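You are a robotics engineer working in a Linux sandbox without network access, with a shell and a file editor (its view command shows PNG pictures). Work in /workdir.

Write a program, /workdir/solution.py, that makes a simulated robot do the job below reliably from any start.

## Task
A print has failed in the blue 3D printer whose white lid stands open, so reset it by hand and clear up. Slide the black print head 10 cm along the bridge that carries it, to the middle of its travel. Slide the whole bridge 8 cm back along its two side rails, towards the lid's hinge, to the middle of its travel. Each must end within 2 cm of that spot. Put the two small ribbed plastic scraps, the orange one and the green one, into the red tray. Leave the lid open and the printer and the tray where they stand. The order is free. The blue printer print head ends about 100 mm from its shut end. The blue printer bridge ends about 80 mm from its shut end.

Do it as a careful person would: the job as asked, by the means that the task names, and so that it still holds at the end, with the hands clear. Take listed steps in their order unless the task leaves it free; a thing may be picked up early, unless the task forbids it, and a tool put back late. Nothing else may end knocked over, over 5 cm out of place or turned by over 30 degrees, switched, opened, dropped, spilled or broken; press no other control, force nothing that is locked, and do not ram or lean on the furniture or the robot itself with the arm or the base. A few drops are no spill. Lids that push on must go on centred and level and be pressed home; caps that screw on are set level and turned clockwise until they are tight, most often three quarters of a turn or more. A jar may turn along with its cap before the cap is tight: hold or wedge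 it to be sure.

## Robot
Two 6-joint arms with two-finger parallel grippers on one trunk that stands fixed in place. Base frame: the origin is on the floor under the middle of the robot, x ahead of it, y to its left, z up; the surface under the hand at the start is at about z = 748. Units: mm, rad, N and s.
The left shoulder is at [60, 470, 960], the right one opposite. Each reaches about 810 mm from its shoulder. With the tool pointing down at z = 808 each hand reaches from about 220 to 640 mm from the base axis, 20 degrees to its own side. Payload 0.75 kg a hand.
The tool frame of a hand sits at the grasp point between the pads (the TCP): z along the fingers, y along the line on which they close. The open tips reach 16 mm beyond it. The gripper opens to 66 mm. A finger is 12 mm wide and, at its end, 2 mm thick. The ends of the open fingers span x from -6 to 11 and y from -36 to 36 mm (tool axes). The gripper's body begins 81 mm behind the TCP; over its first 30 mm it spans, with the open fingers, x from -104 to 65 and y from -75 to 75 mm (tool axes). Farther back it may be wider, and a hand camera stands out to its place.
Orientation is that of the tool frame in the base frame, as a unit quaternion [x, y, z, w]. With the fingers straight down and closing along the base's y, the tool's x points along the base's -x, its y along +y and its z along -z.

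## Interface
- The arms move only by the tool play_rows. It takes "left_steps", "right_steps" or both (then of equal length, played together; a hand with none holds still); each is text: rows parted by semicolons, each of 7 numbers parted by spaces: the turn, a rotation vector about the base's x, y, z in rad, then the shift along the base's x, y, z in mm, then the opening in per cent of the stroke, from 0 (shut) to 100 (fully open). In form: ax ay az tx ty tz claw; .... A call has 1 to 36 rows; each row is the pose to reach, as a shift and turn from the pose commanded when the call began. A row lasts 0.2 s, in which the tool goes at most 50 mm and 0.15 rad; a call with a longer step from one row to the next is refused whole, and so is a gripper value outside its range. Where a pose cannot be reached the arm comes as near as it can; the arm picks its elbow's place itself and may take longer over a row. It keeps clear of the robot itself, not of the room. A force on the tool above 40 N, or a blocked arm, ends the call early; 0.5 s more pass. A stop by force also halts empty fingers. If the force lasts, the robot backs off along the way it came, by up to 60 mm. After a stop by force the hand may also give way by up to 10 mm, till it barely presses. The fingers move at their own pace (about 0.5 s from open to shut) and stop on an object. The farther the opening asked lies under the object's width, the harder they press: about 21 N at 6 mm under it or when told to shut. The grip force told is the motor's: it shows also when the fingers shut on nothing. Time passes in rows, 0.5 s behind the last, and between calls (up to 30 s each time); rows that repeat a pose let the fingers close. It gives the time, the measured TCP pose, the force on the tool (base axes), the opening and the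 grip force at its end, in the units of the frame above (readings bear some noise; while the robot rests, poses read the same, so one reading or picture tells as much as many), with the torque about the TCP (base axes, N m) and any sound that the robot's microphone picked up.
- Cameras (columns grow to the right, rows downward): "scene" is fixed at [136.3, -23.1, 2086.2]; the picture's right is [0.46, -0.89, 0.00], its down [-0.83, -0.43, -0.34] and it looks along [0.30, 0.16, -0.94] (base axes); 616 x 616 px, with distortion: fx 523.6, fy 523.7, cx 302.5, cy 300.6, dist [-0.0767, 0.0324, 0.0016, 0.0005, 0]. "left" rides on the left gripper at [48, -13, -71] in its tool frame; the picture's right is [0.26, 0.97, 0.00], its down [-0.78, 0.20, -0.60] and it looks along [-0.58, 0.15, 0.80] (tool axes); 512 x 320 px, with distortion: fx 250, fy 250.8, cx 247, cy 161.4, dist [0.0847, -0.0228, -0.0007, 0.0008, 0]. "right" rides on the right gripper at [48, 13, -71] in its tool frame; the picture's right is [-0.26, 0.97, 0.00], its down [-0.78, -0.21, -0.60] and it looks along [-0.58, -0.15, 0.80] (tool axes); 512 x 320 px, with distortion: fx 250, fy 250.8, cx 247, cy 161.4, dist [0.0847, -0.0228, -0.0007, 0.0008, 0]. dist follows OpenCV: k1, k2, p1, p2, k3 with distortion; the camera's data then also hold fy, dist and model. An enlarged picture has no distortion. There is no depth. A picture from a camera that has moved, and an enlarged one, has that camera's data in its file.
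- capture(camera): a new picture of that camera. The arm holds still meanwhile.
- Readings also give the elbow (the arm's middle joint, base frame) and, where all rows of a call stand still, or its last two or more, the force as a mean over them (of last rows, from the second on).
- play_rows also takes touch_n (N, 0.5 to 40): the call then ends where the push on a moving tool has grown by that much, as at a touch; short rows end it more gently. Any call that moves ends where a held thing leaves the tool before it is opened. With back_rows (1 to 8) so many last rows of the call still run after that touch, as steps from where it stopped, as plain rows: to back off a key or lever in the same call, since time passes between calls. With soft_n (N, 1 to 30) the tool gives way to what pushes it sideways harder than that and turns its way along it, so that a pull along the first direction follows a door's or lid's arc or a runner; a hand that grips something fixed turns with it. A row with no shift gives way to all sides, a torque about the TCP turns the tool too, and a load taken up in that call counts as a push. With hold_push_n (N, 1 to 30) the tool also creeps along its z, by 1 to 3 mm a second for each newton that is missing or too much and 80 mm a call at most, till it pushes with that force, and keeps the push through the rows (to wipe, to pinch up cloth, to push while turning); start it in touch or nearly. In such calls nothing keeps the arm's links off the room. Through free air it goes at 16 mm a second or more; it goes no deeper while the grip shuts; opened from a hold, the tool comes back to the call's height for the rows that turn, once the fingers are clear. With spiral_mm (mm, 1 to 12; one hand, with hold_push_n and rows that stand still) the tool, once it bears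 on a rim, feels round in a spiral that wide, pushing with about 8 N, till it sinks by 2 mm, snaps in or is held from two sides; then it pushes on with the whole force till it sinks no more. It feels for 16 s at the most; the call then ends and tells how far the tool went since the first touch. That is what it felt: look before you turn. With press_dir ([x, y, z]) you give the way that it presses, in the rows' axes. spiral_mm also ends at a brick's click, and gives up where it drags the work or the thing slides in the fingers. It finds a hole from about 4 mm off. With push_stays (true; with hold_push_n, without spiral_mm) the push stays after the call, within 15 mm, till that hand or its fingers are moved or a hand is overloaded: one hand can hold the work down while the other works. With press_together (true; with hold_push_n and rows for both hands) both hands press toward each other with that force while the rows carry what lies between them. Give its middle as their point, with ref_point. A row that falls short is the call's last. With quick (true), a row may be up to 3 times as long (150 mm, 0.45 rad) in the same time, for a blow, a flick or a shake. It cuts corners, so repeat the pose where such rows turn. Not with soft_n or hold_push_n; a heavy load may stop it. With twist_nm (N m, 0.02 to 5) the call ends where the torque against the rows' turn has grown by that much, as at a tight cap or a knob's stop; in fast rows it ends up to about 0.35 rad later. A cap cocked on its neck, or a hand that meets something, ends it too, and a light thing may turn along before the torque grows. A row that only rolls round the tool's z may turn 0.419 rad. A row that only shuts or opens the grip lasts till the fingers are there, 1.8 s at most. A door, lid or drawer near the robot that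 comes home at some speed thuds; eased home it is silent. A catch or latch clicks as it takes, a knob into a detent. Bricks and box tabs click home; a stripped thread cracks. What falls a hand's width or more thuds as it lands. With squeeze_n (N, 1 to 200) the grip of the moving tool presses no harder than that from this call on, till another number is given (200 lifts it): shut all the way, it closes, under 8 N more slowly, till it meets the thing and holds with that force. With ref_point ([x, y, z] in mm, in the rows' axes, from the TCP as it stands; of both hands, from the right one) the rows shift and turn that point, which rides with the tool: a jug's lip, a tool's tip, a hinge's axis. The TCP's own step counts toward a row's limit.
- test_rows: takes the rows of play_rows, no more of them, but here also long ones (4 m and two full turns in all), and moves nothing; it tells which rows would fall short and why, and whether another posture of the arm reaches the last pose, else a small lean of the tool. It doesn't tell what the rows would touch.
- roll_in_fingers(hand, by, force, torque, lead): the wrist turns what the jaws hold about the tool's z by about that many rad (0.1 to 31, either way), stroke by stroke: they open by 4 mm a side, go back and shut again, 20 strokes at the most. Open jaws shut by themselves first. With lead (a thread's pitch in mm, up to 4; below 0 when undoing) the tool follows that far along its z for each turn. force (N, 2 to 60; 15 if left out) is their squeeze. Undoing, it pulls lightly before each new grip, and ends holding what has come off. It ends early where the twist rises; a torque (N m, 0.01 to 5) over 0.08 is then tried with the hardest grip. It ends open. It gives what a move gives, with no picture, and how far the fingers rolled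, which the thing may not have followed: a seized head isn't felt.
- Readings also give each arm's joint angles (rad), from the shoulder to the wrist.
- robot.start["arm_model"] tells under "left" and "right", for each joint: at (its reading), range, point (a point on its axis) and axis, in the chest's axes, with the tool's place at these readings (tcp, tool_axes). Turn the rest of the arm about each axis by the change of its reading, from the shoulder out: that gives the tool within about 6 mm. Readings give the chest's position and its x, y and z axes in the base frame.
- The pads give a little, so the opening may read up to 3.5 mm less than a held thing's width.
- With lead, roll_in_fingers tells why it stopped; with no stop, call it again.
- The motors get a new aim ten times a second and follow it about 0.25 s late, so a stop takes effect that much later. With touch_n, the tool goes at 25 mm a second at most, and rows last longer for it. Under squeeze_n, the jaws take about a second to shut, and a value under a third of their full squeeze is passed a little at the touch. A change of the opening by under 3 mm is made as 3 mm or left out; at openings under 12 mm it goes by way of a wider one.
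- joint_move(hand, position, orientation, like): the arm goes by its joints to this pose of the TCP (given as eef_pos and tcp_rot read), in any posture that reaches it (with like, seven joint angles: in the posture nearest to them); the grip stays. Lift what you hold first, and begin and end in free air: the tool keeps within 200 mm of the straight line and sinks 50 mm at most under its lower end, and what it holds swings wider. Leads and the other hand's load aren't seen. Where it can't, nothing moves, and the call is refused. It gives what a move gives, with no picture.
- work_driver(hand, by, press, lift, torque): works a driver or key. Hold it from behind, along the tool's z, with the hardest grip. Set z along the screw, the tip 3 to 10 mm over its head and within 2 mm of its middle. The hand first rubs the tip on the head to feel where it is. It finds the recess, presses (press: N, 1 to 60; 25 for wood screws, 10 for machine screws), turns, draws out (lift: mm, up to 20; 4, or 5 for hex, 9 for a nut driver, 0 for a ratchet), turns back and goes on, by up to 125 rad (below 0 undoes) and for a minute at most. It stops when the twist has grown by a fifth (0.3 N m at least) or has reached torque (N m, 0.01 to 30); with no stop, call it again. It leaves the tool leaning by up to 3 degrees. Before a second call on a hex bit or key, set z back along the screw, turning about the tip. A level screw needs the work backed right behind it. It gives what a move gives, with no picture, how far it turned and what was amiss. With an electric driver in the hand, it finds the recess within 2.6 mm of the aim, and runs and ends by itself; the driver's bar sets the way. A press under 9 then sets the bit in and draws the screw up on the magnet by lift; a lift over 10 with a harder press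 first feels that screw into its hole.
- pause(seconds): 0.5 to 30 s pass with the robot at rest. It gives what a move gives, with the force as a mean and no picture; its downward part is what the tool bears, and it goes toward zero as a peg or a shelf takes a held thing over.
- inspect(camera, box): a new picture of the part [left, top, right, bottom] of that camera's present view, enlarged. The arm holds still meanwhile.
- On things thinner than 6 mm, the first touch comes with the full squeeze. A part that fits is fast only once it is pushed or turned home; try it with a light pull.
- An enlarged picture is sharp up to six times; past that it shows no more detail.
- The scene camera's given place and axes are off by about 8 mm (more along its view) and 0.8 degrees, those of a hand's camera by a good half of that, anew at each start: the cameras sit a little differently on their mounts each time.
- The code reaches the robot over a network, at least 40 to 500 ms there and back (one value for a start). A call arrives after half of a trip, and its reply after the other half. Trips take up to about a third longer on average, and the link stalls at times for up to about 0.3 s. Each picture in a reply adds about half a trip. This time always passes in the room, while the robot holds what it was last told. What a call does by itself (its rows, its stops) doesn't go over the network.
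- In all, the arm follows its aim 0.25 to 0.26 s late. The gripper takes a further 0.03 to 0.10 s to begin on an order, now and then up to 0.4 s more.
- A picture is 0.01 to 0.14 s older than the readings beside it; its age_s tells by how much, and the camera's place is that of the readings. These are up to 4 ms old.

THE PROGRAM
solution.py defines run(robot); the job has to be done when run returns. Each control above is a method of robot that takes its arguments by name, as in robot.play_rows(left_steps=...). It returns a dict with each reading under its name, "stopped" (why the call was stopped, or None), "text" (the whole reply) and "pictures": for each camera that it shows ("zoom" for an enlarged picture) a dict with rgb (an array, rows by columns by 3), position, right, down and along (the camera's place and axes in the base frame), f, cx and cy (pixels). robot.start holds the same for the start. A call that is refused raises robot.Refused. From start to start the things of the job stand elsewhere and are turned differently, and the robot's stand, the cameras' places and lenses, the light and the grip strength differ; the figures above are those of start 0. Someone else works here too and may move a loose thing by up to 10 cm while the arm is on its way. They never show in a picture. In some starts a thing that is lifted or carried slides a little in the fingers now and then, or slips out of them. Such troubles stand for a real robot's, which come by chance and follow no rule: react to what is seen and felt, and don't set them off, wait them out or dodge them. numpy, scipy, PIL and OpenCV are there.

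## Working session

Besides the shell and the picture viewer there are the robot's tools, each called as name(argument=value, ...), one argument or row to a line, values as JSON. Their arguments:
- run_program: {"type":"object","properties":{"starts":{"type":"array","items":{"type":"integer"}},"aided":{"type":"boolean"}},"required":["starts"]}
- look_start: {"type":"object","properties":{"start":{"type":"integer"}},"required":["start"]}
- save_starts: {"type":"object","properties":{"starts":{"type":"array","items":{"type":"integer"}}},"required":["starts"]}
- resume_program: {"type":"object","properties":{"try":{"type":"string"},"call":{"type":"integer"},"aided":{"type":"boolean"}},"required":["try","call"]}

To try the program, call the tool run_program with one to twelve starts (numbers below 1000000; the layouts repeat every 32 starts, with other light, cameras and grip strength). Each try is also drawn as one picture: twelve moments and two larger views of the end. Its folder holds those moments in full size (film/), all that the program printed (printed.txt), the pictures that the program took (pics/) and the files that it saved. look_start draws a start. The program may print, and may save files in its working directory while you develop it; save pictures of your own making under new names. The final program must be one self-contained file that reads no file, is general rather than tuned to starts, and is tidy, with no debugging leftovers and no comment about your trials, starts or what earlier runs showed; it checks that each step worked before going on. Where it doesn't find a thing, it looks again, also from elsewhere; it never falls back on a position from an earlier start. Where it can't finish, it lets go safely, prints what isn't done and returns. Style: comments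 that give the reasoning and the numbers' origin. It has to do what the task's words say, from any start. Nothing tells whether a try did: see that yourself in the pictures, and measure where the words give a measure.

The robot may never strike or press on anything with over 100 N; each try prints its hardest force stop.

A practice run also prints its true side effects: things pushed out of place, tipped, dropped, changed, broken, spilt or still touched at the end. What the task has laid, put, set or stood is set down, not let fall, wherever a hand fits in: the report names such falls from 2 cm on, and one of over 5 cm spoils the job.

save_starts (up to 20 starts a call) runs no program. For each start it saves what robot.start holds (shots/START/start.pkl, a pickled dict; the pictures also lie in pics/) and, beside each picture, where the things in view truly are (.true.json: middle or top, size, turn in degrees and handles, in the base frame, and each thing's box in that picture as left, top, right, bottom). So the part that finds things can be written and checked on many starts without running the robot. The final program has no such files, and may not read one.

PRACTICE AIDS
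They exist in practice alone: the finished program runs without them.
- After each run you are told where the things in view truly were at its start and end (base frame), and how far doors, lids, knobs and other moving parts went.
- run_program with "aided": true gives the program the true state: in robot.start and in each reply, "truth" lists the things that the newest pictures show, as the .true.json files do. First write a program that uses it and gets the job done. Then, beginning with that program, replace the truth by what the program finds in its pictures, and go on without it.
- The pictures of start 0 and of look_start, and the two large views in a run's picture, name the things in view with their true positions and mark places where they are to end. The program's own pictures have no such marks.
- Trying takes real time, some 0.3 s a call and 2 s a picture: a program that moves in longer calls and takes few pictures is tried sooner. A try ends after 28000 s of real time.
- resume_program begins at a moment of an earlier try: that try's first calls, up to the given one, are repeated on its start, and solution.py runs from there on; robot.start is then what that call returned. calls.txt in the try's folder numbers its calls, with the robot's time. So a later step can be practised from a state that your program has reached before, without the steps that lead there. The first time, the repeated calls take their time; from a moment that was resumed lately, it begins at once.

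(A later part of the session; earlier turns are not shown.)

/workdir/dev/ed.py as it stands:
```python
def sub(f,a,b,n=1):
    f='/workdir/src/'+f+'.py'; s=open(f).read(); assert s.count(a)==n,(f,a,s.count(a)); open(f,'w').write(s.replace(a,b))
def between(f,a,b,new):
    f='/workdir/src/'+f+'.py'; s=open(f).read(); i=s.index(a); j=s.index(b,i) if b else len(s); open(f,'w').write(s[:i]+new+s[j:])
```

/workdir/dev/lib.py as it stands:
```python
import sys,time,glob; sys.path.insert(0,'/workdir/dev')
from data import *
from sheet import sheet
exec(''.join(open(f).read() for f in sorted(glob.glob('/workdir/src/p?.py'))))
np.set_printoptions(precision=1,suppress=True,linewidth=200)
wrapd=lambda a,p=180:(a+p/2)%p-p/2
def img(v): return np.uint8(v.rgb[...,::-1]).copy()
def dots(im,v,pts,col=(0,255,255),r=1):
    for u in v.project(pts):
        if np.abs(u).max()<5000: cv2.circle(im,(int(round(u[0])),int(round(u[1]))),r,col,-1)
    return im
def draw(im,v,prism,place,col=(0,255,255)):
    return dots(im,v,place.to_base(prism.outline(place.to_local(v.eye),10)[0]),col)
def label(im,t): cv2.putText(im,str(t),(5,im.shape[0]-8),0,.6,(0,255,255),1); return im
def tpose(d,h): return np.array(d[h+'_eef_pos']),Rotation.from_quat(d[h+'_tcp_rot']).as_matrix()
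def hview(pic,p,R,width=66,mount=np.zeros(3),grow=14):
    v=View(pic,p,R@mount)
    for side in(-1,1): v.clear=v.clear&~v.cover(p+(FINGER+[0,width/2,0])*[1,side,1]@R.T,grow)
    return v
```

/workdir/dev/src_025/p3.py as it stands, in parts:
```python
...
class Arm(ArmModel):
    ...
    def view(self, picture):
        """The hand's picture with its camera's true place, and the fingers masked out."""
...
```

```bash
cd /workdir && python - <<'E'
import sys; sys.path.insert(0,'dev')
from ed import *
between('p2','    wood = seen & (spots[..., 0] > -220)','\n\ndef blobs','''    lit = view.rgb.max(-1) > 50         # the robot's black arms hide the rest
    # Each camera has its own colour cast, so colours are judged against the wood, which is the
    # reddest large surface after the tray. The tray and the orange scrap are redder by at least
    # 0.45 and 0.35, and the green scrap is less red by about 0.9.
    plain = seen & lit & (spots[..., 0] > -220) & (view.redness - view.yellowness / 2 < 0.5)
    wood = np.percentile(view.redness[plain], 65) if plain.sum() > 200 else 0.2
    red = view.redness > wood + 0.27
    green = (view.redness < wood - 0.42) & (view.yellowness > 0.1)
    seen &= red | green | lit
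    return seen, red & seen, green & seen
''')
E
cd dev && time python t_cast2.py new.pkl
```

```text
(None, 0, 1)
   tray   scene n 107 found 103 false 0 dev90 0.0 max 0.0
   refit  hand  n 50 found 49 false 0 dev90 0.0 max 0.0
   orange scene n 107 found 90 false 2 dev90 0.0 max 0.0
   orange hand  n 121 found 80 false 9 dev90 0.0 max 0.0
   green  scene n 107 found 88 false 2 dev90 0.0 max 0.0
   green  hand  n 121 found 87 false 3 dev90 0.0 max 0.0
(-0.06, -0.1, 0.7)
   tray   scene n 107 found 92 false 0 dev90 6.1 max 26.3
   refit  hand  n 50 found 36 false 0 dev90 3.4 max 5.9
   orange scene n 107 found 92 false 2 dev90 5.6 max 27.2
   orange hand  n 121 found 84 false 9 dev90 2.3 max 91.6
   green  scene n 107 found 88 false 1 dev90 4.7 max 20.9
   green  hand  n 121 found 87 false 3 dev90 0.8 max 5.3
(-0.16, 0.1, 0.8)
   tray   scene n 107 found 103 false 0 dev90 5.4 max 26.5
   refit  hand  n 50 found 32 false 0 dev90 3.8 max 41.1
   orange scene n 107 found 90 false 1 dev90 5.1 max 20.6
   orange hand  n 121 found 83 false 14 dev90 4.9 max 101.9
   green  scene n 107 found 88 false 0 dev90 3.9 max 21.6
   green  hand  n 121 found 87 false 3 dev90 0.8 max 5.3
(0.43, 0.1, 1)
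   tray   scene n 107 found 103 false 0 dev90 1.8 max 5.0
   refit  hand  n 50 found 49 false 0 dev90 0.5 max 0.9
   orange scene n 107 found 88 false 1 dev90 2.3 max 4.2
   orange hand  n 121 found 79 false 10 dev90 3.1 max 17.9
   green  scene n 107 found 88 false 2 dev90 1.6 max 3.9
   green  hand  n 121 found 87 false 3 dev90 0.3 max 6.5
(0.53, -0.2, 0.7)
   tray   scene n 107 found 96 false 0 dev90 2.6 max 7.3
   refit  hand  n 50 found 43 false 0 dev90 0.7 max 4.6
   orange scene n 107 found 82 false 3 dev90 2.2 max 5.7
   orange hand  n 121 found 70 false 7 dev90 2.6 max 36.8
   green  scene n 107 found 88 false 2 dev90 2.3 max 22.4
   green  hand  n 121 found 87 false 3 dev90 0.6 max 6.5
(None, -0.25, 1)
   tray   scene n 107 found 103 false 0 dev90 1.8 max 9.1
   refit  hand  n 50 found 49 false 0 dev90 1.2 max 6.2
   orange scene n 107 found 89 false 0 dev90 1.1 max 8.5
   orange hand  n 121 found 81 false 8 dev90 2.0 max 92.6
   green  scene n 107 found 88 false 2 dev90 1.5 max 7.4
   green  hand  n 121 found 87 false 3 dev90 0.4 max 5.6
(None, 0.25, 1)
   tray   scene n 107 found 103 false 0 dev90 0.5 max 3.0
   refit  hand  n 50 found 49 false 0 dev90 0.1 max 0.6
   orange scene n 107 found 91 false 2 dev90 1.5 max 10.2
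   orange hand  n 121 found 78 false 11 dev90 3.3 max 72.3
   green  scene n 107 found 88 false 2 dev90 0.4 max 2.1
   green  hand  n 121 found 87 false 3 dev90 0.0 max 0.6
real	2m59.126s
user	5m31.317s
sys	0m9.262s
```

```bash
cd /workdir && python - <<'E'
import sys; sys.path.insert(0,'dev')
from ed import *
between('p2','    lit = view.rgb.max(-1) > 50 ','\n\ndef blobs','''    # Each camera has its own exposure and colour cast, so all is judged against the wood: the
    # reddest large surface, leaving out the tray and the robot's black arms.
    light = view.rgb.max(-1)
    wood = seen & (spots[..., 0] > -220) & (light > 50)
    wood &= view.redness - view.yellowness / 2 < 0.55
    if not wood.any():
        return wood, wood, wood
    # The tray and the orange scrap are redder by at least 0.45 and 0.35, the green one is less
    # red by about 0.9. Shadows keep over a third of the light; what is darker hides the table.
    redder = view.redness - np.percentile(view.redness[wood], 65)
    red, green = redder > 0.27, (redder < -0.42) & (view.yellowness > 0.1)
    seen &= red | green | (light > np.median(light[wood]) / 3)
    return seen, red & seen, green & seen
''')
E
cd dev && time python t_cast2.py new.pkl
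```

```text
(None, 0, 1)
   tray   scene n 107 found 103 false 0 dev90 0.0 max 0.0
   refit  hand  n 50 found 49 false 0 dev90 0.0 max 0.0
   orange scene n 107 found 90 false 2 dev90 0.0 max 0.0
   orange hand  n 121 found 80 false 9 dev90 0.0 max 0.0
   green  scene n 107 found 88 false 2 dev90 0.0 max 0.0
   green  hand  n 121 found 87 false 3 dev90 0.0 max 0.0
(-0.06, -0.1, 0.7)
   tray   scene n 107 found 103 false 0 dev90 1.2 max 4.1
   refit  hand  n 50 found 49 false 0 dev90 0.3 max 0.8
   orange scene n 107 found 92 false 4 dev90 1.6 max 10.3
   orange hand  n 121 found 84 false 9 dev90 2.3 max 91.6
   green  scene n 107 found 88 false 2 dev90 1.1 max 3.4
   green  hand  n 121 found 87 false 3 dev90 0.8 max 5.3
(-0.16, 0.1, 0.8)
   tray   scene n 107 found 103 false 0 dev90 1.6 max 3.4
   refit  hand  n 50 found 42 false 0 dev90 0.4 max 0.7
   orange scene n 107 found 90 false 2 dev90 1.6 max 10.1
   orange hand  n 121 found 83 false 14 dev90 4.9 max 101.9
   green  scene n 107 found 88 false 2 dev90 1.3 max 3.3
   green  hand  n 121 found 87 false 3 dev90 0.8 max 5.3
(0.43, 0.1, 1)
   tray   scene n 107 found 103 false 0 dev90 1.9 max 6.2
   refit  hand  n 50 found 49 false 0 dev90 0.5 max 2.2
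   orange scene n 107 found 88 false 1 dev90 2.3 max 4.7
   orange hand  n 121 found 79 false 10 dev90 3.1 max 17.9
   green  scene n 107 found 88 false 2 dev90 1.6 max 4.7
   green  hand  n 121 found 87 false 3 dev90 0.3 max 6.5
(0.53, -0.2, 0.7)
   tray   scene n 107 found 99 false 0 dev90 3.1 max 15.9
   refit  hand  n 50 found 48 false 0 dev90 0.7 max 10.5
   orange scene n 107 found 85 false 4 dev90 2.7 max 14.1
   orange hand  n 121 found 77 false 9 dev90 2.6 max 191.6
   green  scene n 107 found 88 false 2 dev90 2.6 max 12.6
   green  hand  n 121 found 87 false 3 dev90 0.6 max 8.7
(None, -0.25, 1)
   tray   scene n 107 found 103 false 0 dev90 1.1 max 6.8
   refit  hand  n 50 found 49 false 0 dev90 0.3 max 2.2
   orange scene n 107 found 88 false 0 dev90 1.1 max 4.3
   orange hand  n 121 found 81 false 8 dev90 2.0 max 92.6
   green  scene n 107 found 88 false 2 dev90 1.0 max 5.1
   green  hand  n 121 found 87 false 3 dev90 0.4 max 5.6
(None, 0.25, 1)
   tray   scene n 107 found 103 false 0 dev90 0.5 max 3.0
   refit  hand  n 50 found 49 false 0 dev90 0.1 max 0.8
   orange scene n 107 found 91 false 2 dev90 1.5 max 10.2
   orange hand  n 121 found 78 false 11 dev90 3.3 max 72.3
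   green  scene n 107 found 88 false 2 dev90 0.4 max 2.1
   green  hand  n 121 found 87 false 3 dev90 0.0 max 0.6
real	2m51.641s
user	5m14.082s
sys	0m12.788s
```

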